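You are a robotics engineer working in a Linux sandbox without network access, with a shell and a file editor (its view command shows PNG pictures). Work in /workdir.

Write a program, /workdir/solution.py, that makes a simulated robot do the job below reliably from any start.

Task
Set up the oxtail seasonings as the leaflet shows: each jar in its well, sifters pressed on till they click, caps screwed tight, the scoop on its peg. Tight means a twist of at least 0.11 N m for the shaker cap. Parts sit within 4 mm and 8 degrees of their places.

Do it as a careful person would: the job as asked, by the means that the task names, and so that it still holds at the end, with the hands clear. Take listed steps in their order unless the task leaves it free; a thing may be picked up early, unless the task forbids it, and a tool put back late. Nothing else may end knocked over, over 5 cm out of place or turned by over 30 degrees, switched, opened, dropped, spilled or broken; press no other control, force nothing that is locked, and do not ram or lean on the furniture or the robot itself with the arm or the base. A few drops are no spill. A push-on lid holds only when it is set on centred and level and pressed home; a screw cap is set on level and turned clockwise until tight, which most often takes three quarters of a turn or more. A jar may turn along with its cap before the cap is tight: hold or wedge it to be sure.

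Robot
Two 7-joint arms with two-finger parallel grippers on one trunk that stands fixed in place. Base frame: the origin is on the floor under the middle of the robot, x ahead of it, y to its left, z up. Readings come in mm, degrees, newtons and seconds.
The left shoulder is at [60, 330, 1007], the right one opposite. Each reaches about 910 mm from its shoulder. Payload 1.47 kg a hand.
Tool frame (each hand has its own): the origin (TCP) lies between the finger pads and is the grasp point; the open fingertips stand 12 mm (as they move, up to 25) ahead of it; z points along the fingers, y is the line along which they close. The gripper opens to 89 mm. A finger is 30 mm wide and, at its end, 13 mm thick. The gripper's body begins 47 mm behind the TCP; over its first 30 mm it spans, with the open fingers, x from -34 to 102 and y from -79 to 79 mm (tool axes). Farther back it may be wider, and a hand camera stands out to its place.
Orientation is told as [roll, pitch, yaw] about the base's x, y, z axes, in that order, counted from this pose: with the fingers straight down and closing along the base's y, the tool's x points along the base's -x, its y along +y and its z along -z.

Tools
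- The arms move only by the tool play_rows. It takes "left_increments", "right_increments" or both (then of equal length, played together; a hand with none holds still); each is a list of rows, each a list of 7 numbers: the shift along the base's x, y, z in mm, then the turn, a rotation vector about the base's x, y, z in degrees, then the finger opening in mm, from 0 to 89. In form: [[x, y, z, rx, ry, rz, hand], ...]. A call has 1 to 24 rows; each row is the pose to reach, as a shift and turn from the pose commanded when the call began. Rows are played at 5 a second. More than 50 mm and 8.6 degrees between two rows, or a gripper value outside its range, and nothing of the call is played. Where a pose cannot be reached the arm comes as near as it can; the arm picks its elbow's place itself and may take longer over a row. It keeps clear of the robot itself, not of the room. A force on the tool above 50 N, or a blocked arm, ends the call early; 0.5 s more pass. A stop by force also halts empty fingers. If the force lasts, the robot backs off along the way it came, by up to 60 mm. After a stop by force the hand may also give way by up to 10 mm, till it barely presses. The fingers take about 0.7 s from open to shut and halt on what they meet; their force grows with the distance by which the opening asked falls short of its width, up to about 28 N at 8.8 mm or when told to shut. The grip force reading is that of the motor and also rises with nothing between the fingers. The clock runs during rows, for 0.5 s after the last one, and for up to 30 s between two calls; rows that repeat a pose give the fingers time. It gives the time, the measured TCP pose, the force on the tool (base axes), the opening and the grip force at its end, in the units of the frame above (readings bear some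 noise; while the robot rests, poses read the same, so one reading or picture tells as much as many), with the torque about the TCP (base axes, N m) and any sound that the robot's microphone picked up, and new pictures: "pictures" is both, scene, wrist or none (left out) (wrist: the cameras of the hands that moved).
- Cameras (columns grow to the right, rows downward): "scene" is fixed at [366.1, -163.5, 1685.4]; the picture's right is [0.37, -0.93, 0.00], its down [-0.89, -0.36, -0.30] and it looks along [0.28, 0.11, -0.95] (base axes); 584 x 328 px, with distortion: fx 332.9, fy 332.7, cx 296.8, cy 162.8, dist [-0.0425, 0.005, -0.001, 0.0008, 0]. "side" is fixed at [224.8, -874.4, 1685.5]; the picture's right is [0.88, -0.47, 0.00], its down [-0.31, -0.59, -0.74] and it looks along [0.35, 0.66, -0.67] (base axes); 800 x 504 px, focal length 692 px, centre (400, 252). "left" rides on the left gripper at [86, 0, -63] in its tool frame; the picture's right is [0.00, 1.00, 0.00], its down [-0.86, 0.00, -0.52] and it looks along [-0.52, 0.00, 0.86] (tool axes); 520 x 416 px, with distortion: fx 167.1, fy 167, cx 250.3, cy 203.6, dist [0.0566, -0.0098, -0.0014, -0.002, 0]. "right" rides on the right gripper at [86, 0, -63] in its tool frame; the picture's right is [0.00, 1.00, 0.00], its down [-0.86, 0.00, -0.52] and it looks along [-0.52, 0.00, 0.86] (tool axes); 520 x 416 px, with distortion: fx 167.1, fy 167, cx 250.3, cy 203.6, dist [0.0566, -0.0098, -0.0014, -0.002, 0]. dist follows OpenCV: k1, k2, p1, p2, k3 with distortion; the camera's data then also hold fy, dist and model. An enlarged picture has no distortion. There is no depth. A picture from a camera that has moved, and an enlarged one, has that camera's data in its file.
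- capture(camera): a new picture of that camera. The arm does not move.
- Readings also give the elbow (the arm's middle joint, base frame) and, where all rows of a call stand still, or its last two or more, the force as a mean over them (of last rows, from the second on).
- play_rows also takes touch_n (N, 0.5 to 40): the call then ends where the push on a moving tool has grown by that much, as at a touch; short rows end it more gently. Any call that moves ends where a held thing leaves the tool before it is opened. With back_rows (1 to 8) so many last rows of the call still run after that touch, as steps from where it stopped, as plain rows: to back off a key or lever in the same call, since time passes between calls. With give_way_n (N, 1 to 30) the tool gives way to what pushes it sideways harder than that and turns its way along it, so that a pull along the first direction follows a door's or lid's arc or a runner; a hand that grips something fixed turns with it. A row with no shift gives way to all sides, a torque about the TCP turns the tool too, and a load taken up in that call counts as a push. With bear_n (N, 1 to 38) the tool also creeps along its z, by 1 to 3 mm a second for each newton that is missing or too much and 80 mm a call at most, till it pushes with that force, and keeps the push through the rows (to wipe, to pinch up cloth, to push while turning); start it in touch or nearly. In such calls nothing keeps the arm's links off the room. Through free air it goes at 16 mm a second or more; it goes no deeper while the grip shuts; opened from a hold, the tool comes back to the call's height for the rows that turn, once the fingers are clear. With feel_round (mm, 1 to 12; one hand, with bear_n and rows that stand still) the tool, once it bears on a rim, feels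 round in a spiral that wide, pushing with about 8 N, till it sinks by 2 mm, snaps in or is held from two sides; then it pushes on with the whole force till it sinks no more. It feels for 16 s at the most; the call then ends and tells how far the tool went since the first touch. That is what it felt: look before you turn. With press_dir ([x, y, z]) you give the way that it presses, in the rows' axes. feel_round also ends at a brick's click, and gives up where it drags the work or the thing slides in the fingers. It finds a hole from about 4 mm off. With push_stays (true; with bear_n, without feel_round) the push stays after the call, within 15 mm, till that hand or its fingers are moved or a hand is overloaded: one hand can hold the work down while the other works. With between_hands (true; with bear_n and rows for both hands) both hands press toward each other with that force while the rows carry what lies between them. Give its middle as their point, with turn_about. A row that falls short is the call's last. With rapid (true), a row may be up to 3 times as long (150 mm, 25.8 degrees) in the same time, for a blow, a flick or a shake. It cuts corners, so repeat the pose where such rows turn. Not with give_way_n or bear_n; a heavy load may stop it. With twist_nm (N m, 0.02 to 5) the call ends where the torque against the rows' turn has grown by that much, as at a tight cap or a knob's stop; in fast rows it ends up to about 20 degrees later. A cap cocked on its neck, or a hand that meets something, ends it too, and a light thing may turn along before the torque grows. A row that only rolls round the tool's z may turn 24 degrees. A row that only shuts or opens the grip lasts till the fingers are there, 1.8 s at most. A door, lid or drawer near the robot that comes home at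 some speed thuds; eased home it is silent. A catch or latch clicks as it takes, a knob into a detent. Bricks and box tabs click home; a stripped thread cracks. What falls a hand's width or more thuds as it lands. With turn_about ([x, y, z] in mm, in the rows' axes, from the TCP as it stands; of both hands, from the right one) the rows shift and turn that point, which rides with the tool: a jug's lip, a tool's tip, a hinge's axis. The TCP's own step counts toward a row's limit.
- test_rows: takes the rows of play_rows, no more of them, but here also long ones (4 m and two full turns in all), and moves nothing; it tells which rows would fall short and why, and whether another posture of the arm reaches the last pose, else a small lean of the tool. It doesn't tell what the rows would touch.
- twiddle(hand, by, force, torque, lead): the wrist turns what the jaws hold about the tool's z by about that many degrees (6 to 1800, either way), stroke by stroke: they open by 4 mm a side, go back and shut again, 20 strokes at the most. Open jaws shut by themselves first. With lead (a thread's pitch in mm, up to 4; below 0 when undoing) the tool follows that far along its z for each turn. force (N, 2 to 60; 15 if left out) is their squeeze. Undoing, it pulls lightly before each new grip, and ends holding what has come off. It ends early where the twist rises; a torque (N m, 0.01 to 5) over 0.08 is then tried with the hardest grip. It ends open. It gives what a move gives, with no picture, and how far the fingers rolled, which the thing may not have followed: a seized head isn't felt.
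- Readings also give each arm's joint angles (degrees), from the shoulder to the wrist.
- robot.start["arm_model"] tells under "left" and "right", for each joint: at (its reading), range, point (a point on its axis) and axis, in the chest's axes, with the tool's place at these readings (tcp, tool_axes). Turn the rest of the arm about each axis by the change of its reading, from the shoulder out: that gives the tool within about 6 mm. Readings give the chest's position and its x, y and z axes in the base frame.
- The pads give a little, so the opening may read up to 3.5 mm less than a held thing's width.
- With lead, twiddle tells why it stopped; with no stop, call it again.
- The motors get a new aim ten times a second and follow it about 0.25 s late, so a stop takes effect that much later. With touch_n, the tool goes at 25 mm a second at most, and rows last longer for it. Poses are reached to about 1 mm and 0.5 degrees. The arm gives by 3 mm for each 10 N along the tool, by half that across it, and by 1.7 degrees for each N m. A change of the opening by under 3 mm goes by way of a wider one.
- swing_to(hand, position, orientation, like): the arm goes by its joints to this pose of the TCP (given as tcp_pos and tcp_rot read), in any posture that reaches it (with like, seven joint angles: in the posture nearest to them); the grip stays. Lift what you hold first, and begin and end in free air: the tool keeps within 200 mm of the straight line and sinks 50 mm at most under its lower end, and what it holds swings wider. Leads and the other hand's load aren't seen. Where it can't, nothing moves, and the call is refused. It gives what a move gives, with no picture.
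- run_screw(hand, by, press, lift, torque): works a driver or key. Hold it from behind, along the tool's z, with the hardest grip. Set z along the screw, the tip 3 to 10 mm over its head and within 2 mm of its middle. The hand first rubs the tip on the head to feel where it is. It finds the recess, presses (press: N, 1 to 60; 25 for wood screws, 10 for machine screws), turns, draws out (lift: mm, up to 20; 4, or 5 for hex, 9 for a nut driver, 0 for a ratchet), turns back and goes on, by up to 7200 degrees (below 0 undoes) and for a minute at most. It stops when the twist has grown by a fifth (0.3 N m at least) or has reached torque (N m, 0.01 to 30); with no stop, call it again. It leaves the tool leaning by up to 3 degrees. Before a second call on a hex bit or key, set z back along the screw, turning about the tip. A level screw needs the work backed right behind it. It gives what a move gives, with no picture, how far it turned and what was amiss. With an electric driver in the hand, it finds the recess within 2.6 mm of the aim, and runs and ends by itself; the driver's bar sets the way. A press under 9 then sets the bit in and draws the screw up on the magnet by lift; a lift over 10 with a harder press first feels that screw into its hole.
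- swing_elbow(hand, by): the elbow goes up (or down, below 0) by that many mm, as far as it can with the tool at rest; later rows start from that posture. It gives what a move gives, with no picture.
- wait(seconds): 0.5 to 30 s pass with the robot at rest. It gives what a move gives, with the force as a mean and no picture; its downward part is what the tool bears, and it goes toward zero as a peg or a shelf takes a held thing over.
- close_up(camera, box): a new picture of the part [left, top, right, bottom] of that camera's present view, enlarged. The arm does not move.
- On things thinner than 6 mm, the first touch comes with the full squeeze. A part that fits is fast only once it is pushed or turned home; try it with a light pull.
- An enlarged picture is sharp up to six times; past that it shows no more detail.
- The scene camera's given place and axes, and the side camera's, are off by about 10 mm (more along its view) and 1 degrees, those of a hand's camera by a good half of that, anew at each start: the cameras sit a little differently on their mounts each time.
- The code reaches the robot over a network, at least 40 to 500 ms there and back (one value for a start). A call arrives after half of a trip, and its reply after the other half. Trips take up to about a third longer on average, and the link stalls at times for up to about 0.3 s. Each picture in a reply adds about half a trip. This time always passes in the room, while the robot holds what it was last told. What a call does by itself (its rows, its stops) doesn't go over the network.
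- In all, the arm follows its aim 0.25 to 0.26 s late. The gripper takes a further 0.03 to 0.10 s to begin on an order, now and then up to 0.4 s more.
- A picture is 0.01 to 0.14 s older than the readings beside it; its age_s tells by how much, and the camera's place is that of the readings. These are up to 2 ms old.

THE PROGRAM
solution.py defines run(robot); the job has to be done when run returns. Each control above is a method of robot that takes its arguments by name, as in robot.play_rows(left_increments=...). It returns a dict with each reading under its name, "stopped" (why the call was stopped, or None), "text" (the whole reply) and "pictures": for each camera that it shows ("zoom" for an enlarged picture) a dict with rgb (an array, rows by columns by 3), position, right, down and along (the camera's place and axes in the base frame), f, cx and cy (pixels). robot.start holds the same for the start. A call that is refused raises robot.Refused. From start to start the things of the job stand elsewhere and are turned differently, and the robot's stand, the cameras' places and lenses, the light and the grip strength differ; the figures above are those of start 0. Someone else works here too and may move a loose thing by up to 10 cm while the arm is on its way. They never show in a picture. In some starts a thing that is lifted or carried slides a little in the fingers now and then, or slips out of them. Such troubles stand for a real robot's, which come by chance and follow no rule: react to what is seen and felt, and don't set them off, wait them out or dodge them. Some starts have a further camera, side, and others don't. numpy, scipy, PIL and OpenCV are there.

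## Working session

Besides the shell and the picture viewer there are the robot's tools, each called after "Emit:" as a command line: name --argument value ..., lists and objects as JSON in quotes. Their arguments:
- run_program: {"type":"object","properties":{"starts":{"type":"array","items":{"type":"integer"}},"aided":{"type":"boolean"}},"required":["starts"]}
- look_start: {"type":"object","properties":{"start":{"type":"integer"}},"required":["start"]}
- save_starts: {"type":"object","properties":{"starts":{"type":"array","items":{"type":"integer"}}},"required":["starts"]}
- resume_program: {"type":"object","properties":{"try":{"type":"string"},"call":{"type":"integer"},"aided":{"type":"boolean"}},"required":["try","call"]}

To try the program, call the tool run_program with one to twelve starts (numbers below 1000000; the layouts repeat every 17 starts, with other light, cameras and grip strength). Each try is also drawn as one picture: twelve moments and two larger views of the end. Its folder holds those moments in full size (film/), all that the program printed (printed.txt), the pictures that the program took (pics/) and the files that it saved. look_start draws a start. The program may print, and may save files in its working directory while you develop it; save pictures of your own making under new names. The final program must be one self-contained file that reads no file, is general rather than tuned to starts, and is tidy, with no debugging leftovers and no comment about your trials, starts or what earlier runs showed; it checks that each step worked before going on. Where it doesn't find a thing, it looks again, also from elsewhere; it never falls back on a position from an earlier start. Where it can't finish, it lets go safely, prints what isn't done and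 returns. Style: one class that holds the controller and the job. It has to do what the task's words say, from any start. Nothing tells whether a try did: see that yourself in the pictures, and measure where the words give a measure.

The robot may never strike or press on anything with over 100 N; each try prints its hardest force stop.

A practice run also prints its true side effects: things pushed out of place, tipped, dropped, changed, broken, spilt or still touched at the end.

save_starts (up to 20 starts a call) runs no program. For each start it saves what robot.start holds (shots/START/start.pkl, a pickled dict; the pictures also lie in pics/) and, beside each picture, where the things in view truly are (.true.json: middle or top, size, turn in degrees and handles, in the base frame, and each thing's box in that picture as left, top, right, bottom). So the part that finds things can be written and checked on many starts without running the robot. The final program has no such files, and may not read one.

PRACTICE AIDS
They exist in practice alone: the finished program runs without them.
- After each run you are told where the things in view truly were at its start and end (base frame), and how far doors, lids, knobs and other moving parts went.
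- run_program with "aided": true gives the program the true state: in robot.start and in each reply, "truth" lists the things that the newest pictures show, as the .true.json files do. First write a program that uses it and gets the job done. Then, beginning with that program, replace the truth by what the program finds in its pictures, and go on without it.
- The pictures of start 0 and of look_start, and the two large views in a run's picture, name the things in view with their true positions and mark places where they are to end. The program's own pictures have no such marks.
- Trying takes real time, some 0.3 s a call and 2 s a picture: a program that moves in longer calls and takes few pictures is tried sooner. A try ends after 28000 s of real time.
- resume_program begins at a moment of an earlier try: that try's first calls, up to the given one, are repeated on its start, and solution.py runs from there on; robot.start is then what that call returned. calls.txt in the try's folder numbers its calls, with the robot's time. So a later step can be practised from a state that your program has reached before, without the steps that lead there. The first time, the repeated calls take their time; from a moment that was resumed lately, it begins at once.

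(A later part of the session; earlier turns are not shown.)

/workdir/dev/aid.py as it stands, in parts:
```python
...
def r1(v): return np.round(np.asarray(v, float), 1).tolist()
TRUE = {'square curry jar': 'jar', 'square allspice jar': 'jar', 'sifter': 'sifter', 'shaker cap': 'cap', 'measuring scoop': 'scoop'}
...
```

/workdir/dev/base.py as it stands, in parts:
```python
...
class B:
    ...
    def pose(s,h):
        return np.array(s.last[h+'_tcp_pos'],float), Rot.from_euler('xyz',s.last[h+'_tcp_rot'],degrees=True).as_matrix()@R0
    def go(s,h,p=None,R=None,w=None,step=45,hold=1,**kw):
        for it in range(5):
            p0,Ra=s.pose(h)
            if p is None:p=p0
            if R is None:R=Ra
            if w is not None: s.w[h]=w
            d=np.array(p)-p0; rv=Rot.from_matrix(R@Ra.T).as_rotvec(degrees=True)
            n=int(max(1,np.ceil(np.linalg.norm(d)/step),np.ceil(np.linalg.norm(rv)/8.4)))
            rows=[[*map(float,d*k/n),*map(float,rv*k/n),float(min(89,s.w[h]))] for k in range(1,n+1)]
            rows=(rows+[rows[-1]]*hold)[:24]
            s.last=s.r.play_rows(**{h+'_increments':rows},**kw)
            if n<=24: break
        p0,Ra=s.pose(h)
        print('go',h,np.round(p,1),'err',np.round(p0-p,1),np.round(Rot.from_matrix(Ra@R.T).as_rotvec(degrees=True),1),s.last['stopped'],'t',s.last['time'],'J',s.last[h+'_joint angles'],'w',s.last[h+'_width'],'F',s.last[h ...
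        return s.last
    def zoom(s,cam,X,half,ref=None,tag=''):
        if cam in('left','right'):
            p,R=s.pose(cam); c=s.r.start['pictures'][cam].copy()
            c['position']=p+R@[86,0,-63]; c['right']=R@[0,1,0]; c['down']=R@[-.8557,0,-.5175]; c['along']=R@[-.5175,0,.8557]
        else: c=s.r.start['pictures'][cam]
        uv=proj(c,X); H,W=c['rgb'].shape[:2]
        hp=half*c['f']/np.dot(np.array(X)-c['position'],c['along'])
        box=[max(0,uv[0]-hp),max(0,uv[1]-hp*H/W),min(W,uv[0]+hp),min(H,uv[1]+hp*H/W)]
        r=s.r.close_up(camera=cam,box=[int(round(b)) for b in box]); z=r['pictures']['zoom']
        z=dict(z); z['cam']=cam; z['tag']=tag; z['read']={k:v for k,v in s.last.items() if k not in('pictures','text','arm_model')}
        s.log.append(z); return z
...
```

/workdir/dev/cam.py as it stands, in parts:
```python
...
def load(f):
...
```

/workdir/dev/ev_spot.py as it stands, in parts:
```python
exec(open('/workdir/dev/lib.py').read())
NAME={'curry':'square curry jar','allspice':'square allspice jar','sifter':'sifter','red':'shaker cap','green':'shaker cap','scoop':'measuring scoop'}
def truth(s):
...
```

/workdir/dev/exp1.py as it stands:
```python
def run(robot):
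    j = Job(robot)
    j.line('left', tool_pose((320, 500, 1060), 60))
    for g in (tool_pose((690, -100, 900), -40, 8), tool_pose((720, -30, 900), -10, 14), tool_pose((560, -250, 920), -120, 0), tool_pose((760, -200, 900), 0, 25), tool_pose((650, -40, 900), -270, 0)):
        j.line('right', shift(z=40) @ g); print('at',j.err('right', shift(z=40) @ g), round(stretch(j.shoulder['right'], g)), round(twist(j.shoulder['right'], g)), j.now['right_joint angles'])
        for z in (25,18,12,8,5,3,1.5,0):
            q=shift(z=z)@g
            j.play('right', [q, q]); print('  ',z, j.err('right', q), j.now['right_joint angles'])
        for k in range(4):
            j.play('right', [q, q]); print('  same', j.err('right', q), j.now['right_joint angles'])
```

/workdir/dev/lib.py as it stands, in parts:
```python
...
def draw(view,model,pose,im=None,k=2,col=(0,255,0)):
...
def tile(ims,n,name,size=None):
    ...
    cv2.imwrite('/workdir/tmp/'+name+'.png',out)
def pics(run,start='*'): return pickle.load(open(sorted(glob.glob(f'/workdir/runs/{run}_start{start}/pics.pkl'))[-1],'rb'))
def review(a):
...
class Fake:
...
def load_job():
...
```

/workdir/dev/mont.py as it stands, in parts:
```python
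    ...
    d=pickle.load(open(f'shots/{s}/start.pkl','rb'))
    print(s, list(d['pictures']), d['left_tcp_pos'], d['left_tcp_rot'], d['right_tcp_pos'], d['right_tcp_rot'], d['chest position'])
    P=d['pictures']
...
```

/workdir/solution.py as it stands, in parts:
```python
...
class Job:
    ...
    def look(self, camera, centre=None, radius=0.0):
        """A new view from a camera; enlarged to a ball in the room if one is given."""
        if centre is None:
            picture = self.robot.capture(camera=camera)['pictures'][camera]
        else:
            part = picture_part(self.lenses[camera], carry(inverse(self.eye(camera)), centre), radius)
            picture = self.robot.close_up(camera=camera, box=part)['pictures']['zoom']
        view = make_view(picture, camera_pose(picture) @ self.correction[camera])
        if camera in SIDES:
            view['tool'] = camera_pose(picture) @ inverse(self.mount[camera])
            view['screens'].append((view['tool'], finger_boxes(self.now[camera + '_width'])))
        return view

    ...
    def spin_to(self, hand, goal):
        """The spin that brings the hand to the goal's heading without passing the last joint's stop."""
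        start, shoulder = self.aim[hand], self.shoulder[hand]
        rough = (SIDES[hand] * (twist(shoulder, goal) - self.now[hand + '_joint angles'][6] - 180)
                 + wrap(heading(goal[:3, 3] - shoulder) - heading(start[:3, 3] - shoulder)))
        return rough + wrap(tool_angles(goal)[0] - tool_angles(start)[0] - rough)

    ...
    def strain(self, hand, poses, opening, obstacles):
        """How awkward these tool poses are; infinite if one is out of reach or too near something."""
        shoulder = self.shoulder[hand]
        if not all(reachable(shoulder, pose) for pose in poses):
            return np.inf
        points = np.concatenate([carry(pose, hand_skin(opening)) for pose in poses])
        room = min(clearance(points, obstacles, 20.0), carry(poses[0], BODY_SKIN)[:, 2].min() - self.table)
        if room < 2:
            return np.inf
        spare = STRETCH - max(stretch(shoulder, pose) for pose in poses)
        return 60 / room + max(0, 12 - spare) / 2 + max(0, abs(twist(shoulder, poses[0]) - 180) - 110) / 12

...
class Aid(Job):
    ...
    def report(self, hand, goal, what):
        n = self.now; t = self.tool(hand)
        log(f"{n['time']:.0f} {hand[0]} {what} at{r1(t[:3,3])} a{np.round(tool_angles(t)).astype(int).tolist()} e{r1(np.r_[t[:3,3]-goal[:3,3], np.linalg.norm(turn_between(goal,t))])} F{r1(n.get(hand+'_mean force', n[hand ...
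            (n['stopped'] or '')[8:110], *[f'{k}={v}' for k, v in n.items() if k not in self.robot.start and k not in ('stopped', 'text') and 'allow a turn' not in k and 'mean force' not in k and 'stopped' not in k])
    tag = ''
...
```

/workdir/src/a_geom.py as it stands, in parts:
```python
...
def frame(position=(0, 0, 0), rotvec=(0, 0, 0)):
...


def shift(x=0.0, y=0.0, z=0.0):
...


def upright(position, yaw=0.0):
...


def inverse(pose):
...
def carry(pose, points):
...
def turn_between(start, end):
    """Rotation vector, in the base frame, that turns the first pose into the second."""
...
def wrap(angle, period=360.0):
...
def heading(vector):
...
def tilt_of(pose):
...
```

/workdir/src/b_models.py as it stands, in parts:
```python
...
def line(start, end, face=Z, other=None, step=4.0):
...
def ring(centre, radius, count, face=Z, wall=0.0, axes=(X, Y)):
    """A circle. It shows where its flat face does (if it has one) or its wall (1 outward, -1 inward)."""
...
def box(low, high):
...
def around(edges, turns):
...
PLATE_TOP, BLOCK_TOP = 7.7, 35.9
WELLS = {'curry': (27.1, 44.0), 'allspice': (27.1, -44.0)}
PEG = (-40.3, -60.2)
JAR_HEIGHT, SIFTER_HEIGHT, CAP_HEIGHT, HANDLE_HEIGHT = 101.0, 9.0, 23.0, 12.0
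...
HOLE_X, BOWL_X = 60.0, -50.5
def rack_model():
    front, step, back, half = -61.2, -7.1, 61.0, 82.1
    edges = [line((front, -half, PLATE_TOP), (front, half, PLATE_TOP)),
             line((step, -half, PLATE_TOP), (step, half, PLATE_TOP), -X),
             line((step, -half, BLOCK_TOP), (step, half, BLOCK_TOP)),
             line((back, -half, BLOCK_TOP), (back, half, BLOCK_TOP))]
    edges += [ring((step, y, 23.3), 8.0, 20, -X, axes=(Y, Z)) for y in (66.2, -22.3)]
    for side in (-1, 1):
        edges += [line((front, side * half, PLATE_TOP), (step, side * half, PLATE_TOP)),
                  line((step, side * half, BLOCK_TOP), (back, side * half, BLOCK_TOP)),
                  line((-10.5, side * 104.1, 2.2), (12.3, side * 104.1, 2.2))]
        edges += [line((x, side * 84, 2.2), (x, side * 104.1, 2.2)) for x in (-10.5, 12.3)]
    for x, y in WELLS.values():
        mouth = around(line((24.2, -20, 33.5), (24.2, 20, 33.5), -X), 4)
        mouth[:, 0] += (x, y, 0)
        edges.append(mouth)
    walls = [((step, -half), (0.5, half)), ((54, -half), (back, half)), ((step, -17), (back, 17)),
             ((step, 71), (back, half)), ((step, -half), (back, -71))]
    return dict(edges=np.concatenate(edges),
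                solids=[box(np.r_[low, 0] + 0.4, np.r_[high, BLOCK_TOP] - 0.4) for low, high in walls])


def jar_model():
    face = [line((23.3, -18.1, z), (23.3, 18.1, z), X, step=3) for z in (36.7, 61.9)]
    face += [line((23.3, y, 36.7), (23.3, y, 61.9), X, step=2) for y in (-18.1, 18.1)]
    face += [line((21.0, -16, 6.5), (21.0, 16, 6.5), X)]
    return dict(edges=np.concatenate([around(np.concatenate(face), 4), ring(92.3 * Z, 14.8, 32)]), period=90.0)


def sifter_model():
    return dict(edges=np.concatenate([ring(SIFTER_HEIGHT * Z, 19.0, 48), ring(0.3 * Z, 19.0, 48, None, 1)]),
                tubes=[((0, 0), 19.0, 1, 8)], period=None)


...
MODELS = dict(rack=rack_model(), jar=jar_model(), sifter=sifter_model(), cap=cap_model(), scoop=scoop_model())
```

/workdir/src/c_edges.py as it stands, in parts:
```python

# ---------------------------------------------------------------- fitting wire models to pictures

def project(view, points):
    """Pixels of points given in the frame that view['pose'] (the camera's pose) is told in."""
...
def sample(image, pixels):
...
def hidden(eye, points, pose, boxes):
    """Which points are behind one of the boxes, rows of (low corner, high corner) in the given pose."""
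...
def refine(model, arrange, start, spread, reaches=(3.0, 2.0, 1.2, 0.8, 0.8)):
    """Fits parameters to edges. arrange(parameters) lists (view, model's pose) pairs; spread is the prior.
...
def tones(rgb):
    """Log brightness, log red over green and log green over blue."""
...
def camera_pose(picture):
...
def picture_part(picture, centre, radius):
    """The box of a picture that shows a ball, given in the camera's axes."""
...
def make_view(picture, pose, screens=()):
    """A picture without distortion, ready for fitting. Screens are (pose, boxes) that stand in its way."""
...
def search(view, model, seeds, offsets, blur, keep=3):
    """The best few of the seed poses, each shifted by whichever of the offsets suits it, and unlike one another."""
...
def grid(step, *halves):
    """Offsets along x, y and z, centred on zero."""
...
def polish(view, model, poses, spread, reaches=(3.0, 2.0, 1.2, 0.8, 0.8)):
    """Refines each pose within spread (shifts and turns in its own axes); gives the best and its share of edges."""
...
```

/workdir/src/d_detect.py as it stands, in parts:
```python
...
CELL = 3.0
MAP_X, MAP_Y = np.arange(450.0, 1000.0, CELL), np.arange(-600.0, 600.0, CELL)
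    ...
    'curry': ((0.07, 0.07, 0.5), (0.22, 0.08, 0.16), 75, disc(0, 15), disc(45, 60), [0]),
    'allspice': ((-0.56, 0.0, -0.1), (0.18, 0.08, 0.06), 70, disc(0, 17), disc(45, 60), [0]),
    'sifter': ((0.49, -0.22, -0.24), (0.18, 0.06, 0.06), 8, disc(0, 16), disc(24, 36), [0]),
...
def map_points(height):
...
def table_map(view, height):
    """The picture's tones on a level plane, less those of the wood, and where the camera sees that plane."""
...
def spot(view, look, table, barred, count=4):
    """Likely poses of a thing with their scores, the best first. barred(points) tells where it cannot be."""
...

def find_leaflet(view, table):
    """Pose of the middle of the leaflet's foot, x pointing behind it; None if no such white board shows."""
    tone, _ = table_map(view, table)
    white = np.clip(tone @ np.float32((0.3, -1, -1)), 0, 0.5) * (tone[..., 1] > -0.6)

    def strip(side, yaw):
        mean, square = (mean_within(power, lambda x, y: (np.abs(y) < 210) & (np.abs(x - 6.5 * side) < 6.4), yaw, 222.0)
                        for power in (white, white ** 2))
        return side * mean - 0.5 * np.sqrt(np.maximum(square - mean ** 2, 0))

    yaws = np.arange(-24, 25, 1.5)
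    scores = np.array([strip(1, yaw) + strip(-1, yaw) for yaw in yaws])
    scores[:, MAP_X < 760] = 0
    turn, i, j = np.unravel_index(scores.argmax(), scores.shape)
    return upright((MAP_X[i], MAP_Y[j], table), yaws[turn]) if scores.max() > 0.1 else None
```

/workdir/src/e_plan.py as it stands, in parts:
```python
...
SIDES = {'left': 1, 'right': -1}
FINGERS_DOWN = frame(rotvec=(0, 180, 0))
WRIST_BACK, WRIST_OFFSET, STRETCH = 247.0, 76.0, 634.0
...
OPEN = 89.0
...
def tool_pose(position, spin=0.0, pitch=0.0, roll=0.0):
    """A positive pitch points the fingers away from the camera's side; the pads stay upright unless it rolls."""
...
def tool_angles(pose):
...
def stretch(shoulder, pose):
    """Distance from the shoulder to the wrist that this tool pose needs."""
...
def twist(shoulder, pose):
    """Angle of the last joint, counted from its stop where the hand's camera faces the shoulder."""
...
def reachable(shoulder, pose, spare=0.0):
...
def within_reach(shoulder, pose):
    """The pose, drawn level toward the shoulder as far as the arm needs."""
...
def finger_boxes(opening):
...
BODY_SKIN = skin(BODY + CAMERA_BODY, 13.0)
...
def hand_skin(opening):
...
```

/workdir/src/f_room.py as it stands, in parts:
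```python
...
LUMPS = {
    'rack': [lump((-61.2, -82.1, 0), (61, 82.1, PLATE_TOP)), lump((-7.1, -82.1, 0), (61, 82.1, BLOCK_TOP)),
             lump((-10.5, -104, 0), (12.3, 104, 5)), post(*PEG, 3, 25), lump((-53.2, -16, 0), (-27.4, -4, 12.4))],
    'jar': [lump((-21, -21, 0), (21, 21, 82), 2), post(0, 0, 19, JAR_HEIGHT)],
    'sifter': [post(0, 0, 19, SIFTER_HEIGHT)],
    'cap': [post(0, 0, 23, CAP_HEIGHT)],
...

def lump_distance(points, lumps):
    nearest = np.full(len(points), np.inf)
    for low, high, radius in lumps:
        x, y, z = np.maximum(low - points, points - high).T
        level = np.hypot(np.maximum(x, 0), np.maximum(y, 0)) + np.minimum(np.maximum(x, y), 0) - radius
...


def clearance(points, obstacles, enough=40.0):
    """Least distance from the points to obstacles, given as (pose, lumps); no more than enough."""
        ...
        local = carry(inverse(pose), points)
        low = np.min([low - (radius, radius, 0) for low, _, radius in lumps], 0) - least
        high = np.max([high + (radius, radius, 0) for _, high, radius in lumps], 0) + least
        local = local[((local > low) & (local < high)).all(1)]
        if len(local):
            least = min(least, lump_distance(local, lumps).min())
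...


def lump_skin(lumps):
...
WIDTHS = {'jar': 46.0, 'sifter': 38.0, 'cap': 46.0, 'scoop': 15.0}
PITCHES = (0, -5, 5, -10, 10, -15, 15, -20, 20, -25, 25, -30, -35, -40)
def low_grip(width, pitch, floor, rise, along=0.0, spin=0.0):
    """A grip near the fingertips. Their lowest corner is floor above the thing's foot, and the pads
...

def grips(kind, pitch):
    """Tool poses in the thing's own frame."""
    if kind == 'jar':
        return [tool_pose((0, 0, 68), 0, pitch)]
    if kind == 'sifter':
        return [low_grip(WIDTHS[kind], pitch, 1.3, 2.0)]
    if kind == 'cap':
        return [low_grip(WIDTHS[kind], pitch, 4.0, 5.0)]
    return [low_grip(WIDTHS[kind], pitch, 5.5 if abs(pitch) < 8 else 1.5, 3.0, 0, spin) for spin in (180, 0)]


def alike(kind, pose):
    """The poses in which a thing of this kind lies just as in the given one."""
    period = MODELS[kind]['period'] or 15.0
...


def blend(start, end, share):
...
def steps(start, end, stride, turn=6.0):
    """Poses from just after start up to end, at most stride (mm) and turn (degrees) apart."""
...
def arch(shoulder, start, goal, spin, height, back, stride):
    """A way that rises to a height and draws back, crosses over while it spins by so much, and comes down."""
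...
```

View /workdir/tmp/a.png

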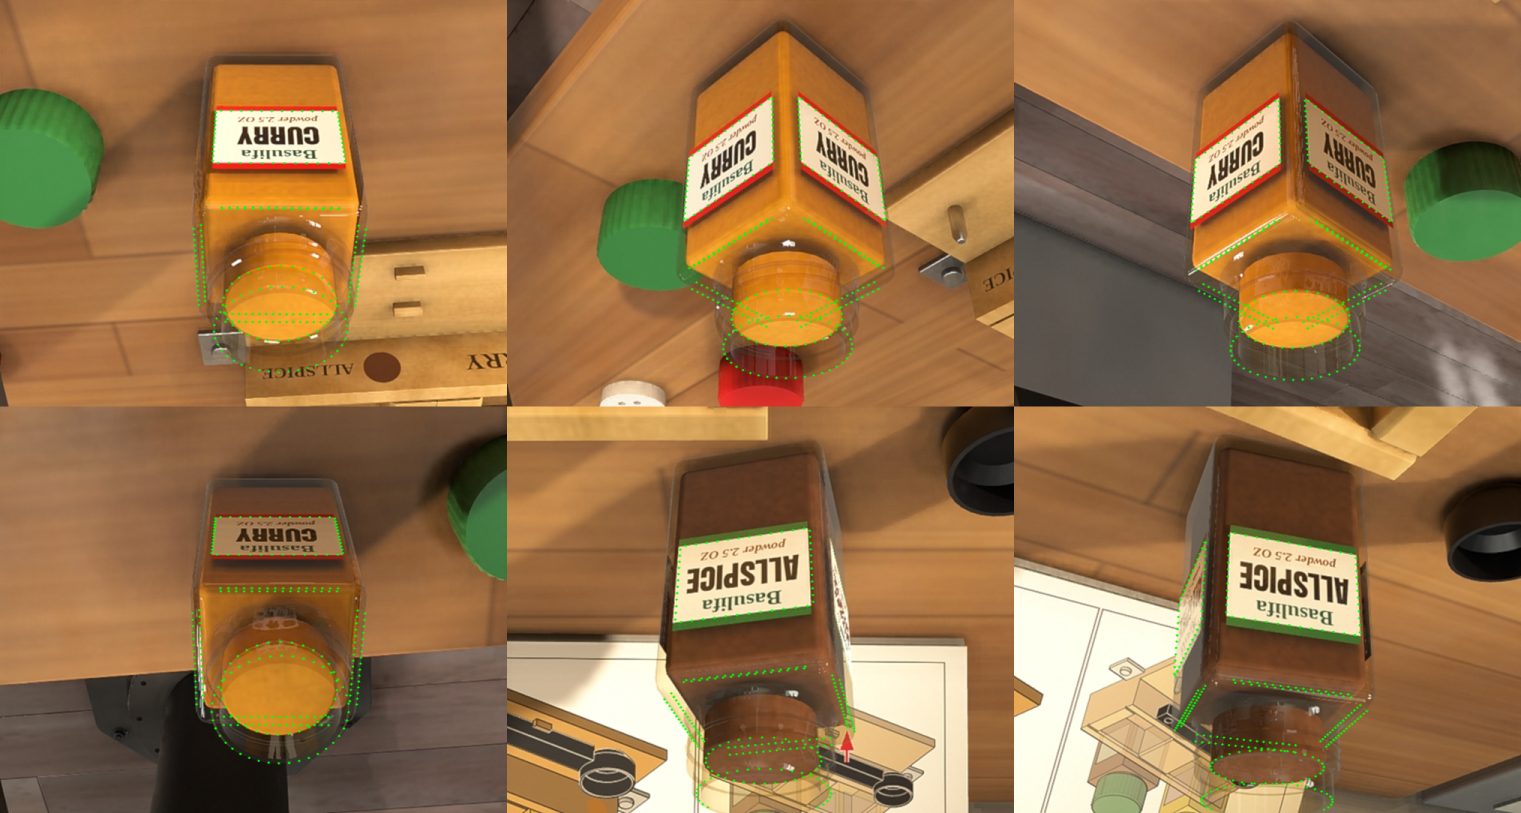

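```bash
cd /workdir && python3 - <<'E'
s=open('src/b_models.py').read()
s=s.replace("""    face += [line((21.0, -16, 6.5), (21.0, 16, 6.5), X)]
    return dict(edges=np.concatenate([around(np.concatenate(face), 4), ring(92.3 * Z, 14.8, 32)]), period=90.0)
""","""    face += [line((21.0, -16, 6.5), (21.0, 16, 6.5), X), line((20.75, -16, 77.8), (20.75, 16, 77.8), step=3)]
    return dict(edges=np.concatenate([around(np.concatenate(face), 4), ring(92.3 * Z, 14.8, 40)]),
                solids=[box((-14, -14, 79), (14, 14, 91))], period=90.0)
""")
s=s.replace("""    return dict(edges=np.concatenate([ring(SIFTER_HEIGHT * Z, 19.0, 48), ring(0.3 * Z, 19.0, 48, None, 1)]),""","""    return dict(edges=np.concatenate([ring(SIFTER_HEIGHT * Z, 19.0, 48), ring(0.3 * Z, 19.0, 48, None, 1),
                                      ring(SIFTER_HEIGHT * Z, 2.1, 8)]),""")
s=s.replace("""    return dict(edges=np.concatenate(edges),
                solids=[box(np.r_[low""","""    return dict(edges=np.concatenate(edges), period=360.0,
                solids=[box(np.r_[low""")
open('src/b_models.py','w').write(s)
s=open('src/c_edges.py').read()
s+='''

def fit_standing(view, kind, guess, reach, swing):
    """Pose of a thing that stands level within reach (mm) and swing (degrees) of a guess, and its share of edges."""
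    model = MODELS[kind]
    turn_step = {'jar': 7.5, 'scoop': 2.0, 'rack': 1.5}.get(kind)
    swing = min(swing, (model['period'] or 0) / 2)
    yaws = grid(turn_step, swing)[:, 0] if turn_step else [0]
    step = max(1.2, reach / 22)
    seeds = search(view, model, [guess @ upright((0, 0, 0), yaw) for yaw in yaws], grid(step, reach, reach, 0),
                   0.75 * step)
    return polish(view, model, seeds, (4, 4, 1e-3, 1e-3, 1e-3, 6 if turn_step else 1e-3), (2.0, 1.2, 0.8, 0.8))
'''
open('src/c_edges.py','w').write(s)
E
cat > /tmp/t.py <<'E'
exec(open('/workdir/dev/lib.py').read()); load_job()
ims=[]
for s in (20,56,8,13):
    A=pics('016',s); out=[]
    for a in A[1:]:
        v=review(a); t=a['tag']; t0=time.time()
        if t=='rack': k='rack'; g=a['things']['rack']; P,sh=fit_standing(v,k,g,15,6)
        else:
            k=TRUE[t['name']]; g=upright((*t['centre'][:2],740),t['yaw']+4); P,sh=fit_standing(v,k,g,40,45 if k=='jar' else 10)
        out.append(f"{k} {r1(P[:2,3]-g[:2,3])} {wrap(heading(P[:3,0])-heading(g[:3,0])+4*(k!='rack'),MODELS[k]['period'] or 1):.0f} {sh:.2f} {time.time()-t0:.1f}s")
        if k in('rack',) or sh<.6: ims.append(draw(v,MODELS[k],P,k=1))
    print(s,' | '.join(out))
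tile(ims,3,'a',1)
E
python3 /tmp/t.py
```

```text
20 rack [-5.4, 2.3] -0 0.90 1.2s | jar [3.7, -1.2] -1 0.79 3.0s | jar [6.7, 1.7] -0 0.92 3.1s | scoop [3.4, -3.8] -0 0.88 2.1s | sifter [4.1, -5.4] -0 0.99 0.4s | cap [2.4, -3.3] -0 0.91 0.3s | sifter [2.5, -5.5] -0 0.97 0.4s | cap [5.1, -4.1] 0 0.78 0.5s
56 rack [-2.9, -2.9] 0 0.98 1.3s | jar [2.1, -1.3] -0 0.93 3.8s | jar [1.8, -1.5] 0 0.79 3.3s | scoop [1.7, -2.4] 0 0.98 2.0s | sifter [2.1, -1.8] -0 0.99 0.3s | cap [1.9, -1.5] 0 1.00 0.3s | sifter [1.9, -2.0] 0 0.99 0.3s | cap [1.8, -1.9] 0 0.96 0.3s
8 rack [-0.7, 3.6] 0 0.93 1.2s | jar [9.9, 18.5] -0 0.80 3.2s | jar [9.2, 16.9] -2 0.65 3.8s | scoop [11.7, 14.9] 0 0.90 2.8s | sifter [9.5, 15.9] -0 0.99 0.5s | cap [9.5, 14.6] 0 0.92 0.5s | sifter [11.3, 15.1] 0 0.99 0.5s | cap [9.5, 14.6] 0 0.96 0.5s
13 rack [-2.2, -1.2] 0 0.69 1.1s | jar [-15.0, -17.4] 0 0.73 3.6s | jar [-19.4, -23.6] -1 0.57 3.6s | scoop [-20.2, -22.6] 0 0.75 2.6s | sifter [-15.7, -13.9] -0 0.62 0.6s | cap [-15.7, -12.2] -0 0.73 0.5s | sifter [-19.5, -13.0] 0 0.64 0.5s | cap [-17.2, -12.4] 0 0.72 0.4s
```

```bash
cd /workdir && python3 - <<'E'
s=open('src/d_detect.py').read()
s=s.replace('''def find_leaflet(''','''def clutter_gaps(view, table, known):
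    """For each cell, the distance to the nearest place that is neither bare wood nor one of the known obstacles."""
    tone, seen = table_map(view, table + 10)
    odd = (np.abs(tone[..., 1]) > 0.12) | (np.abs(tone[..., 2]) > 0.14) | ~seen
    for pose, lumps in known:
        odd &= ~hidden(view['pose'][:3, 3], map_points(table), pose, bounds(lumps, 6.0))
    odd = cv2.morphologyEx(odd.astype(np.uint8), cv2.MORPH_OPEN, np.ones((5, 5), np.uint8))
    return cv2.distanceTransform(1 - odd, cv2.DIST_L2, 5) * CELL


def at_cells(field, points):
    return field[np.clip(np.searchsorted(MAP_X, points[:, 0]), 0, len(MAP_X) - 1),
                 np.clip(np.searchsorted(MAP_Y, points[:, 1]), 0, len(MAP_Y) - 1)]


# For each look: a circle on its top (centre, radius) and the limits of its two colour tones there.
HUES = {
    'curry': ((0, 0, 92.3), 9, (0.05, 0.48), (0.7, 3)), 'allspice': ((0, 0, 92.3), 9, (0.06, -0.08), (0.6, 0.45)),
    'red': ((0, 0, 23), 15, (0.33, -0.3), (3, 0.4)), 'green': ((0, 0, 23), 15, (-3, -0.2), (-0.1, 0.8)),
    'sifter': ((0, 0, 9), 15, (-0.2, -0.2), (0.2, 0.25)), 'scoop': ((35, 0, 12), 5, (-0.2, -0.2), (0.2, 0.2)),
}


def has_hue(view, look, pose):
    centre, radius, low, high = HUES[look]
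    pixels = project(view, carry(pose, ring(np.array(centre), radius, 24)[:, 0]))
    hue = np.median(tones(sample(view['smooth'], pixels)), axis=0)[1:]
    return bool(np.all((hue > low) & (hue < high)))


def find_leaflet(''')
open('src/d_detect.py','w').write(s)

s=open('src/f_room.py').read()
s=s.replace('''def lump_distance(''','''def bounds(lumps, margin=0.0):
    return [box(low - (radius, radius, 0) - margin, high + (radius, radius, 0) + margin) for low, high, radius in lumps]


def lump_distance(''')
s=s.replace('''        low = np.min([low - (radius, radius, 0) for low, _, radius in lumps], 0) - least
        high = np.max([high + (radius, radius, 0) for _, high, radius in lumps], 0) + least
        local = local[((local > low) & (local < high)).all(1)]
''','''        boxes = np.array(bounds(lumps, least))
        local = local[((local > boxes[:, 0].min(0)) & (local < boxes[:, 1].max(0))).all(1)]
''')
s=s[:s.index('def grips(')]+'''def grips(kind, pitch):
    """Tool poses in the thing's own frame, each with a cost."""
    if kind == 'jar':
        return [(0, tool_pose((0, 0, 68), 0, pitch))]
    if kind == 'sifter':
        return [(0, low_grip(WIDTHS[kind], pitch, 1.3, 2.0))]
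    if kind == 'cap':
        return [(0, low_grip(WIDTHS[kind], pitch, 4.0, 5.0))]
    return [(cost + (spin == 0) * 2, low_grip(WIDTHS[kind], pitch, 1.8, 3.0, along, spin))
            for cost, along in ((0, -14), (4, 0), (8, 36)) for spin in (180, 0)]


'''+s[s.index('def alike('):]
open('src/f_room.py','w').write(s)

s=open('src/c_edges.py').read()
s=s.replace("def fit_standing(view, kind, guess, reach, swing):","def fit_standing(view, kind, guess, reach, swing, lift=1e-3):")
s=s.replace("(4, 4, 1e-3, 1e-3, 1e-3, 6 if turn_step","(4, 4, lift, 1e-3, 1e-3, 6 if turn_step")
open('src/c_edges.py','w').write(s)
E
cat > src/z_job.py <<'E'


# ---------------------------------------------------------------- the job

KINDS = {'rack': 'rack', 'curry': 'jar', 'allspice': 'jar', 'first sifter': 'sifter', 'second sifter': 'sifter',
         'red': 'cap', 'green': 'cap', 'scoop': 'scoop'}
SEARCH_ORDER = ('red', 'green', 'curry', 'first sifter', 'second sifter', 'scoop', 'allspice')
CAP_OF = {'curry': 'red', 'allspice': 'green'}
SIFTER_SEAT, CAP_LOOSE, CAP_TIGHT = 94.8, 87.7, 83.8
# How far above its place a thing first meets what it goes into or onto.
ENTRY = {'jar': 28.5, 'sifter': 6.5, 'cap': 16.5, 'scoop': 17.0}
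SCOOP_PLACE = upright((PEG[0], PEG[1] + HOLE_X, PLATE_TOP), -90)
LEAFLET_LEAN = 25.0
NOMINAL_TABLE = 740.0
TALLEST = JAR_HEIGHT + 20
GAPE = 16.0
ENOUGH_EDGES = 0.5
DOWN = [0, 0, -1]


class Job:
    def __init__(self, robot):
        self.robot = robot
        self.now = robot.start
        self.shoulder = {hand: np.array(robot.start['arm_model'][hand]['point'][0]) + robot.start['chest position']
                         for hand in SIDES}
        self.opening = {hand: OPEN for hand in SIDES}
        self.aim = {hand: self.tool(hand) for hand in SIDES}
        self.lenses = robot.start['pictures']
        self.mount = {hand: inverse(self.tool(hand)) @ camera_pose(self.lenses[hand]) for hand in SIDES}
        self.correction = {camera: np.eye(4) for camera in self.lenses}
        self.table = NOMINAL_TABLE
        self.things = {}
        self.placed = set()
        self.leaflet = None
        self.gaps = np.full((len(MAP_X), len(MAP_Y)), 100.0)
        self.held = None
        self.in_hand = np.eye(4)
        self.sounds = ''

    # ------------------------------------------------------------ moving

    def tool(self, hand):
        pose = frame(self.now[hand + '_tcp_pos'])
        pose[:3, :3] = Rotation.from_euler('xyz', self.now[hand + '_tcp_rot'], degrees=True).as_matrix()
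        return pose @ FINGERS_DOWN

    def play(self, hand, poses, trust=1.0, **options):
        """Plays poses as rows; False if stopped. Trust is how far the measured pose replaces the one aimed at."""
        aim = self.aim[hand]
        rows = [[float(v) for v in (*(pose[:3, 3] - aim[:3, 3]), *turn_between(aim, pose), self.opening[hand])]
                for pose in poses]
        self.now = self.robot.play_rows(**{hand + '_increments': rows}, **options)
        self.sounds += str(self.now.get('heard', ''))
        self.aim[hand] = blend(poses[-1], self.tool(hand), 1.0 if self.now['stopped'] else trust)
        return not self.now['stopped']

    def follow(self, hand, poses, trust=1.0, **options):
        for first in range(0, len(poses), 20):
            part = poses[first:first + 20]
            last = first + 20 >= len(poses)
            if not self.play(hand, part + part[-1:] * (2 * last), trust * last, **options):
                return False
        return True

    def slide(self, hand, goal, stride=15.0, trust=0.8, **options):
        return self.follow(hand, steps(self.aim[hand], goal, stride), trust, **options)

    def set_fingers(self, hand, opening):
        self.opening[hand] = float(opening)
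        self.play(hand, [self.aim[hand]] * 3, 0.0)

    def grips_one(self, hand, name):
        return -4.5 < self.now[hand + '_width'] - WIDTHS[KINDS[name]] < 3.5

    def obstacles(self, *without):
        found = [(pose, LUMPS[KINDS[name]]) for name, pose in self.things.items() if name not in without]
        if self.leaflet is not None:
            found.append((self.leaflet @ frame(rotvec=(0, LEAFLET_LEAN, 0)), LUMPS['leaflet']))
        return found

    def spin_to(self, hand, goal):
        """The spin that brings the hand to the goal's heading without passing the last joint's stop."""
        start, shoulder = self.aim[hand], self.shoulder[hand]
        rough = (SIDES[hand] * (twist(shoulder, goal) - self.now[hand + '_joint angles'][6] - 180)
                 + wrap(heading(goal[:3, 3] - shoulder) - heading(start[:3, 3] - shoulder)))
        return rough + wrap(tool_angles(goal)[0] - tool_angles(start)[0] - rough)

    def route(self, hand, goal):
        """The lowest way to the goal that keeps clear; an empty hand crosses above all that may have been moved."""
        start, spin = self.aim[hand], self.spin_to(hand, goal)
        lowest = max(start[2, 3], goal[2, 3])
        if self.held:
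            kind = KINDS[self.held]
            points = np.concatenate([hand_skin(WIDTHS[kind]), carry(self.in_hand, lump_skin(LUMPS[kind]))])
        else:
            points, lowest = hand_skin(self.opening[hand]), max(lowest, self.table + TALLEST + 30)
        obstacles = self.obstacles(self.held)
        ends = [(pose[:3, 3], clearance(carry(pose, points), obstacles)) for pose in (start, goal)]
        best = (-np.inf, None)
        for rise, back in sorted(itertools.product((0, 25, 50, 80, 120, 170), (0, 60, 130)), key=sum):
            path = arch(self.shoulder[hand], start, goal, spin, lowest + rise, back, 25.0 if self.held else 35.0)
            spare = np.inf
            for pose in (pose for a, b in zip([start] + path, path) for pose in steps(a, b, 12.0)):
                wanted = min(20.0, *(room - 3 + 0.25 * np.linalg.norm(pose[:3, 3] - end) for end, room in ends))
                spare = min(spare, clearance(carry(pose, points), obstacles) - wanted)
                if spare < best[0]:
                    break
            if spare >= 0:
                return path
            best = max(best, (spare, path), key=lambda item: item[0])
        return best[1]

    def travel(self, hand, goal):
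        """Goes to the goal through free air; False if the hand did not get there."""
        return (self.follow(hand, self.route(hand, goal))
                and np.linalg.norm(self.tool(hand)[:3, 3] - goal[:3, 3]) < 12
                and np.linalg.norm(turn_between(self.tool(hand), goal)) < 5)

    def park(self, *hands):
        for hand in hands:
            goal = tool_pose((320, 500 * SIDES[hand], 1060), 60 * SIDES[hand])
            if np.linalg.norm(self.aim[hand][:3, 3] - goal[:3, 3]) > 30:
                self.travel(hand, goal)

    def back_off(self, hand, distance=60.0):
        self.slide(hand, self.aim[hand] @ shift(z=-distance), trust=1.0)

    # ------------------------------------------------------------ seeing

    def eye(self, camera):
        told = self.tool(camera) @ self.mount[camera] if camera in SIDES else camera_pose(self.lenses[camera])
        return told @ self.correction[camera]

    def look(self, camera, centre=None, radius=0.0):
        """A new view from a camera; enlarged to a ball in the room if one is given."""
        if centre is None:
            picture = self.robot.capture(camera=camera)['pictures'][camera]
        else:
            part = picture_part(self.lenses[camera], carry(inverse(self.eye(camera)), centre), radius)
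            picture = self.robot.close_up(camera=camera, box=part)['pictures']['zoom']
        view = make_view(picture, camera_pose(picture) @ self.correction[camera])
        if camera in SIDES:
            view['tool'] = camera_pose(picture) @ inverse(self.mount[camera])
            view['screens'].append((view['tool'], finger_boxes(self.now[camera + '_width'])))
        return view

    def look_at(self, camera, name, pose, margin):
        """An enlarged view of a thing, in which the other things count as screens."""
        boxes = np.array(bounds(LUMPS[KINDS[name]]))
        low, high = boxes[:, 0].min(0), boxes[:, 1].max(0)
        view = self.look(camera, carry(pose, (low + high) / 2), (high - low).max() / 2 + margin)
        view['screens'] += [(other, [box(*part) for part in bounds(LUMPS[KINDS[key]], -1.0)])
                            for key, other in self.things.items()
                            if key != name and KINDS[key] in ('rack', 'jar')
                            and (key == 'rack' or np.linalg.norm(other[:2, 3] - pose[:2, 3]) > 30)
                            and not (key == 'rack' and pose[2, 3] > self.table + 3)]
        return view

    def examine(self, camera, name, guess, reach, swing, lift=1e-3):
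        """The pose of a thing that stands level near a guess, or None."""
        view = self.look_at(camera, name, guess, reach + 8)
        pose, share = fit_standing(view, KINDS[name], guess, reach, swing, lift)
        return pose if share > ENOUGH_EDGES and has_hue(view, name.split()[-1], pose) else None

    def lookout(self, hand, centre, turn, pitch, distance):
        """A hand pose above everything from which its camera sees the centre."""
        shoulder = self.shoulder[hand]
        pose = tool_pose(centre, heading(centre - shoulder) + SIDES[hand] * turn, pitch) @ shift(-10, 0, -distance)
        pose = within_reach(shoulder, pose)
        while clearance(carry(pose, hand_skin(OPEN)), self.obstacles()) < 35 and pose[0, 3] > 400:
            pose = shift(-15, 0, 5) @ pose
        return pose

    def calibrate_hand(self, hand):
        """Finds how a hand's camera really sits, and where the rack is, from views of the rack."""
        model, views, seen = MODELS['rack'], [], []
        self.opening[hand] = OPEN
        for turn, pitch, distance in ((40, 25, 190), (95, 0, 150), (190, -32, 170), (255, -5, 210), (150, -8, 150)):
            rack = seen[-1] if seen else self.things['rack']
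            self.travel(hand, self.lookout(hand, carry(self.things['rack'], 20 * Z), turn, pitch, distance))
            view = self.look(hand, carry(rack, 20 * Z), 120)
            seeds = search(view, model, [upright(rack[:3, 3], heading(rack[:3, 0]))], grid(3.0, 39, 39, 15), 2.2)
            pose, share = polish(view, model, seeds, (5, 5, 5, 1, 1, 2))
            if share > ENOUGH_EDGES:
                views.append(view)
                seen.append(pose)
        if len(views) < 3:
            return False

        def arrange(values):
            return [(dict(view, pose=view['pose'] @ frame(values[:3], values[3:6])), upright(values[6:9], values[9]))
                    for view in views]

        def mismatch(values):
            corners = np.array(list(itertools.product((-60, 60), (-80, 80), [20])))
            return np.concatenate([(carry(moved['pose'] @ inverse(view['pose']) @ pose, corners)
                                    - carry(rack, corners)).ravel()
                                   for view, pose, (moved, rack) in zip(views, seen, arrange(values))]
                                  + [(values - start) / spread])

        start = np.r_[np.zeros(6), seen[0][:2, 3], self.table, heading(seen[0][:3, 0])]
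        spread = np.array([8, 8, 8, 1, 1, 1, 30, 30, 5, 3.0])
        values, shares = refine(model, arrange, least_squares(mismatch, start, loss='soft_l1').x, spread,
                                (2.0, 1.2, 0.8, 0.8))
        self.correction[hand] = self.correction[hand] @ frame(values[:3], values[3:6])
        self.racks[hand] = upright(values[6:9], values[9])
        return np.median(shares) > ENOUGH_EDGES

    def get_bearings(self):
        """Finds the rack and the leaflet, and corrects each camera's place by the rack."""
        self.park(*SIDES)
        overview = self.look('scene')
        self.leaflet = find_leaflet(overview, self.table)
        for guess, _ in spot(overview, 'rack', self.table, lambda points: points[..., 0] > 850):
            view = self.look('scene', carry(guess, 20 * Z), 140)
            seen, share = fit_standing(view, 'rack', guess, 18, 7.5, 20)
            if share > ENOUGH_EDGES:
                break
        else:
            return False
        self.things['rack'] = upright((*seen[:2, 3], self.table), heading(seen[:3, 0]))
        self.racks = {}
        for hand in SIDES:
            if not self.calibrate_hand(hand):
                return False
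            self.things['rack'] = self.racks[hand]
            self.park(hand)
        rack = self.things['rack'] = blend(*self.racks.values(), 0.5)
        self.table = rack[2, 3]
        self.correction['scene'] = inverse(view['pose']) @ rack @ inverse(seen) @ view['pose']
        overview['pose'] = self.eye('scene')
        self.leaflet = find_leaflet(overview, self.table)
        return True

    def find(self, camera, names):
        """Looks over the table with a camera for the named things; notes those that it finds."""
        overview = self.look(camera)

        def barred(points):
            eye = overview['pose'][:3, 3]
            mask = np.zeros(points.shape[:-1], bool)
            for name, pose in self.things.items():
                mask |= hidden(eye, eye + (points - eye) * 1.6, pose, bounds(LUMPS[KINDS[name]], -2.0))
            if self.leaflet is not None:
                behind = carry(inverse(self.leaflet), points)
                mask |= (behind[..., 0] > 0) & (np.abs(behind[..., 1]) < 240)
            return mask

        for name in names:
            for guess, _ in spot(overview, name.split()[-1], self.table, barred):
                pose = self.examine(camera, name, guess, 24 if KINDS[name] == 'jar' else 12,
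                                    45 if KINDS[name] == 'jar' else 10)
                if pose is not None:
                    self.things[name] = pose
                    break
        return overview

    def survey(self):
        """Finds all loose things anew; True if none is missing."""
        self.park(*SIDES)
        self.things = {name: pose for name, pose in self.things.items() if name == 'rack' or name in self.placed}
        overview = self.find('scene', self.missing())
        self.gaps = clutter_gaps(overview, self.table, self.obstacles())
        for hand, side in SIDES.items():
            for aside in (0, 220):
                if self.missing():
                    centre = carry(self.things['rack'], (0, side * aside, 0))
                    self.travel(hand, self.lookout(hand, centre, 160, -22, 260))
                    self.find(hand, self.missing())
            self.park(hand)
        return not self.missing()

    def missing(self):
        return [name for name in SEARCH_ORDER if name not in self.things]

    def measure_held(self, hand):
        """Sees how the held thing lies in the fingers; False if it cannot be made out."""
        kind, model = KINDS[self.held], MODELS[KINDS[self.held]]
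        view = self.look_at(hand, self.held, self.tool(hand) @ self.in_hand, 16)
        tool = view['tool']

        def placed(values):
            return tool @ frame(values[:3], values[3:]) @ self.in_hand

        def fitted(start, spread):
            values, (share,) = refine(model, lambda v: [(view, placed(v))], start, spread, (1.5, 1.0, 0.6, 0.6))
            return share, placed(values)

        upward = tool[2, :3]
        level = (view, model, [tool @ self.in_hand], (2, 2, 0.3, 0.3, 0.3, 0.3), (2.0, 1.2, 0.8, 0.6, 0.6))
        pose, share = polish(*level)
        offsets = grid(1.5, 13.5, 0, 18) @ tool[:3, :3].T
        seeds = search(view, model, [tool @ shift(z=15) @ frame(rotvec=angle * Y) @ shift(z=-15) @ self.in_hand
                                     for angle in grid(4.0, 28)[:, 0]], offsets, 1.0)
        slid_share, slid = max((fitted(np.r_[change[:3, 3], turn_between(np.eye(4), change)], (3, 0.5, 3, 1, 5, 1))
                                for change in (inverse(tool) @ seed @ inverse(self.in_hand) for seed in seeds)),
                               key=lambda fit: fit[0])
        self.debug = (share, slid_share, inverse(tool @ self.in_hand) @ pose, inverse(tool @ self.in_hand) @ slid)
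        if slid_share > share + 0.1:
            pose, share = slid, slid_share
        if share > ENOUGH_EDGES:
            self.in_hand = inverse(tool) @ pose
        return share > ENOUGH_EDGES

    # ------------------------------------------------------------ choosing a grip

    def strain(self, hand, poses, opening, obstacles):
        """How awkward these tool poses are; infinite if one is out of reach or too near something."""
        shoulder = self.shoulder[hand]
        if not all(reachable(shoulder, pose) for pose in poses):
            return np.inf
        points = np.concatenate([carry(pose, hand_skin(opening)) for pose in poses])
        room = min(clearance(points, obstacles, 20.0), carry(poses[0], BODY_SKIN)[:, 2].min() - self.table)
        if room < 2:
            return np.inf
        clutter = at_cells(self.gaps, points[points[:, 2] < self.table + 50]).min(initial=12)
        spare = STRETCH - max(stretch(shoulder, pose) for pose in poses)
        return (60 / room + max(0, 12 - spare) / 2 + (12 - clutter)
                + max(0, abs(twist(shoulder, poses[0]) - 180) - 110) / 12)

    def stance(self, hand, name, poses, grip, rise, *without):
        """The least awkward of a thing's poses for a hand that has this grip on it, with its strain."""
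        obstacles = self.obstacles(name, *without)
        options = [(self.strain(hand, [tool, shift(z=rise) @ tool, tool @ shift(z=-30), tool @ shift(z=-60)],
                                WIDTHS[KINDS[name]] + GAPE, obstacles), pose)
                   for pose in poses for tool in [pose @ grip]]
        return min(options, key=lambda option: option[0])

    def plan(self, name, places, *without):
        """The cost of the best way to take a thing to one of the places, and its hand, grip and two poses."""
        kind, best = KINDS[name], (np.inf, None)
        for pitch, hand in itertools.product(PITCHES, SIDES):
            for cost, grip in grips(kind, pitch):
                cost += abs(pitch) / 3
                if cost + 6 < best[0]:
                    taking, source = self.stance(hand, name, alike(kind, self.things[name]), grip, 25)
                    if cost + taking + 3 < best[0]:
                        leaving, place = (self.stance(hand, name, places, grip, ENTRY[kind] + 20, *without)
                                          if places else (3, None))
                        best = min(best, (cost + taking + leaving, (hand, grip, source, place)), key=lambda o: o[0])
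        return best

    def places(self, name, jar=None):
        """The poses in which a thing may be brought to its place."""
        kind, rack = KINDS[name], self.things['rack']
        if kind == 'scoop':
            return [rack @ SCOOP_PLACE @ frame(rotvec=roll * X) for roll in (0, 3, -3, 6, -6)]
        if kind == 'jar':
            return alike(kind, rack @ shift(*WELLS[name], PLATE_TOP))
        return alike(kind, self.things[jar] @ shift(z=SIFTER_SEAT if kind == 'sifter' else CAP_LOOSE))

    def cargo(self, jar):
        """A jar and what sits on it."""
        if jar is None:
            return []
        return [name for name in self.placed if np.linalg.norm(self.things[name][:2, 3] - self.things[jar][:2, 3]) < 15]

    def free_places(self, name):
        """Poses for a thing on bare table that both hands reach with ease, the roomiest spots first."""
        kind, rack = KINDS[name], self.things['rack']
        obstacles = self.obstacles(name) + [(rack @ shift(*well, PLATE_TOP), LUMPS['jar']) for well in WELLS.values()]
        points, options = lump_skin(LUMPS[kind]), []
        for x, y in itertools.product(range(540, 700, 20), range(-300, 301, 20)):
            for yaw in range(0, 180, 30) if kind == 'scoop' else [0]:
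                pose = upright((x, y, self.table), yaw)
                body = carry(pose, points)
                room = min(clearance(body, obstacles, 50.0), 1.5 * at_cells(self.gaps, body).min())
                if room > 15:
                    options.append((room - 0.08 * abs(y - rack[1, 3]) - 0.05 * x, pose))
        options.sort(key=lambda option: -option[0])
        return [pose @ upright((0, 0, 0), yaw) for _, pose in options[:12]
                for yaw in ((0, 180) if kind == 'scoop' else range(0, 360, 30))]

    # ------------------------------------------------------------ taking and leaving

    def take(self, name, hand, grip, source):
        """Picks a thing up. If it fails, the thing's pose is either corrected or forgotten."""
        kind = KINDS[name]
        self.park(*(other for other in SIDES if other != hand))
        self.opening[hand] = WIDTHS[kind] + GAPE
        above = within_reach(self.shoulder[hand], shift(z=70 if kind != 'jar' else 45) @ source @ grip @ shift(z=-45))
        seen = self.examine(hand, name, source, 14, 8) if self.travel(hand, above) else None
        if seen is None:
            del self.things[name]
            return False
        self.things[name] = seen
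        if self.stance(hand, name, [seen], grip, 25)[0] == np.inf:
            return False
        grasp = seen @ grip
        if not (self.slide(hand, grasp @ shift(z=-48)) and self.slide(hand, grasp @ shift(z=-20), touch_n=4)
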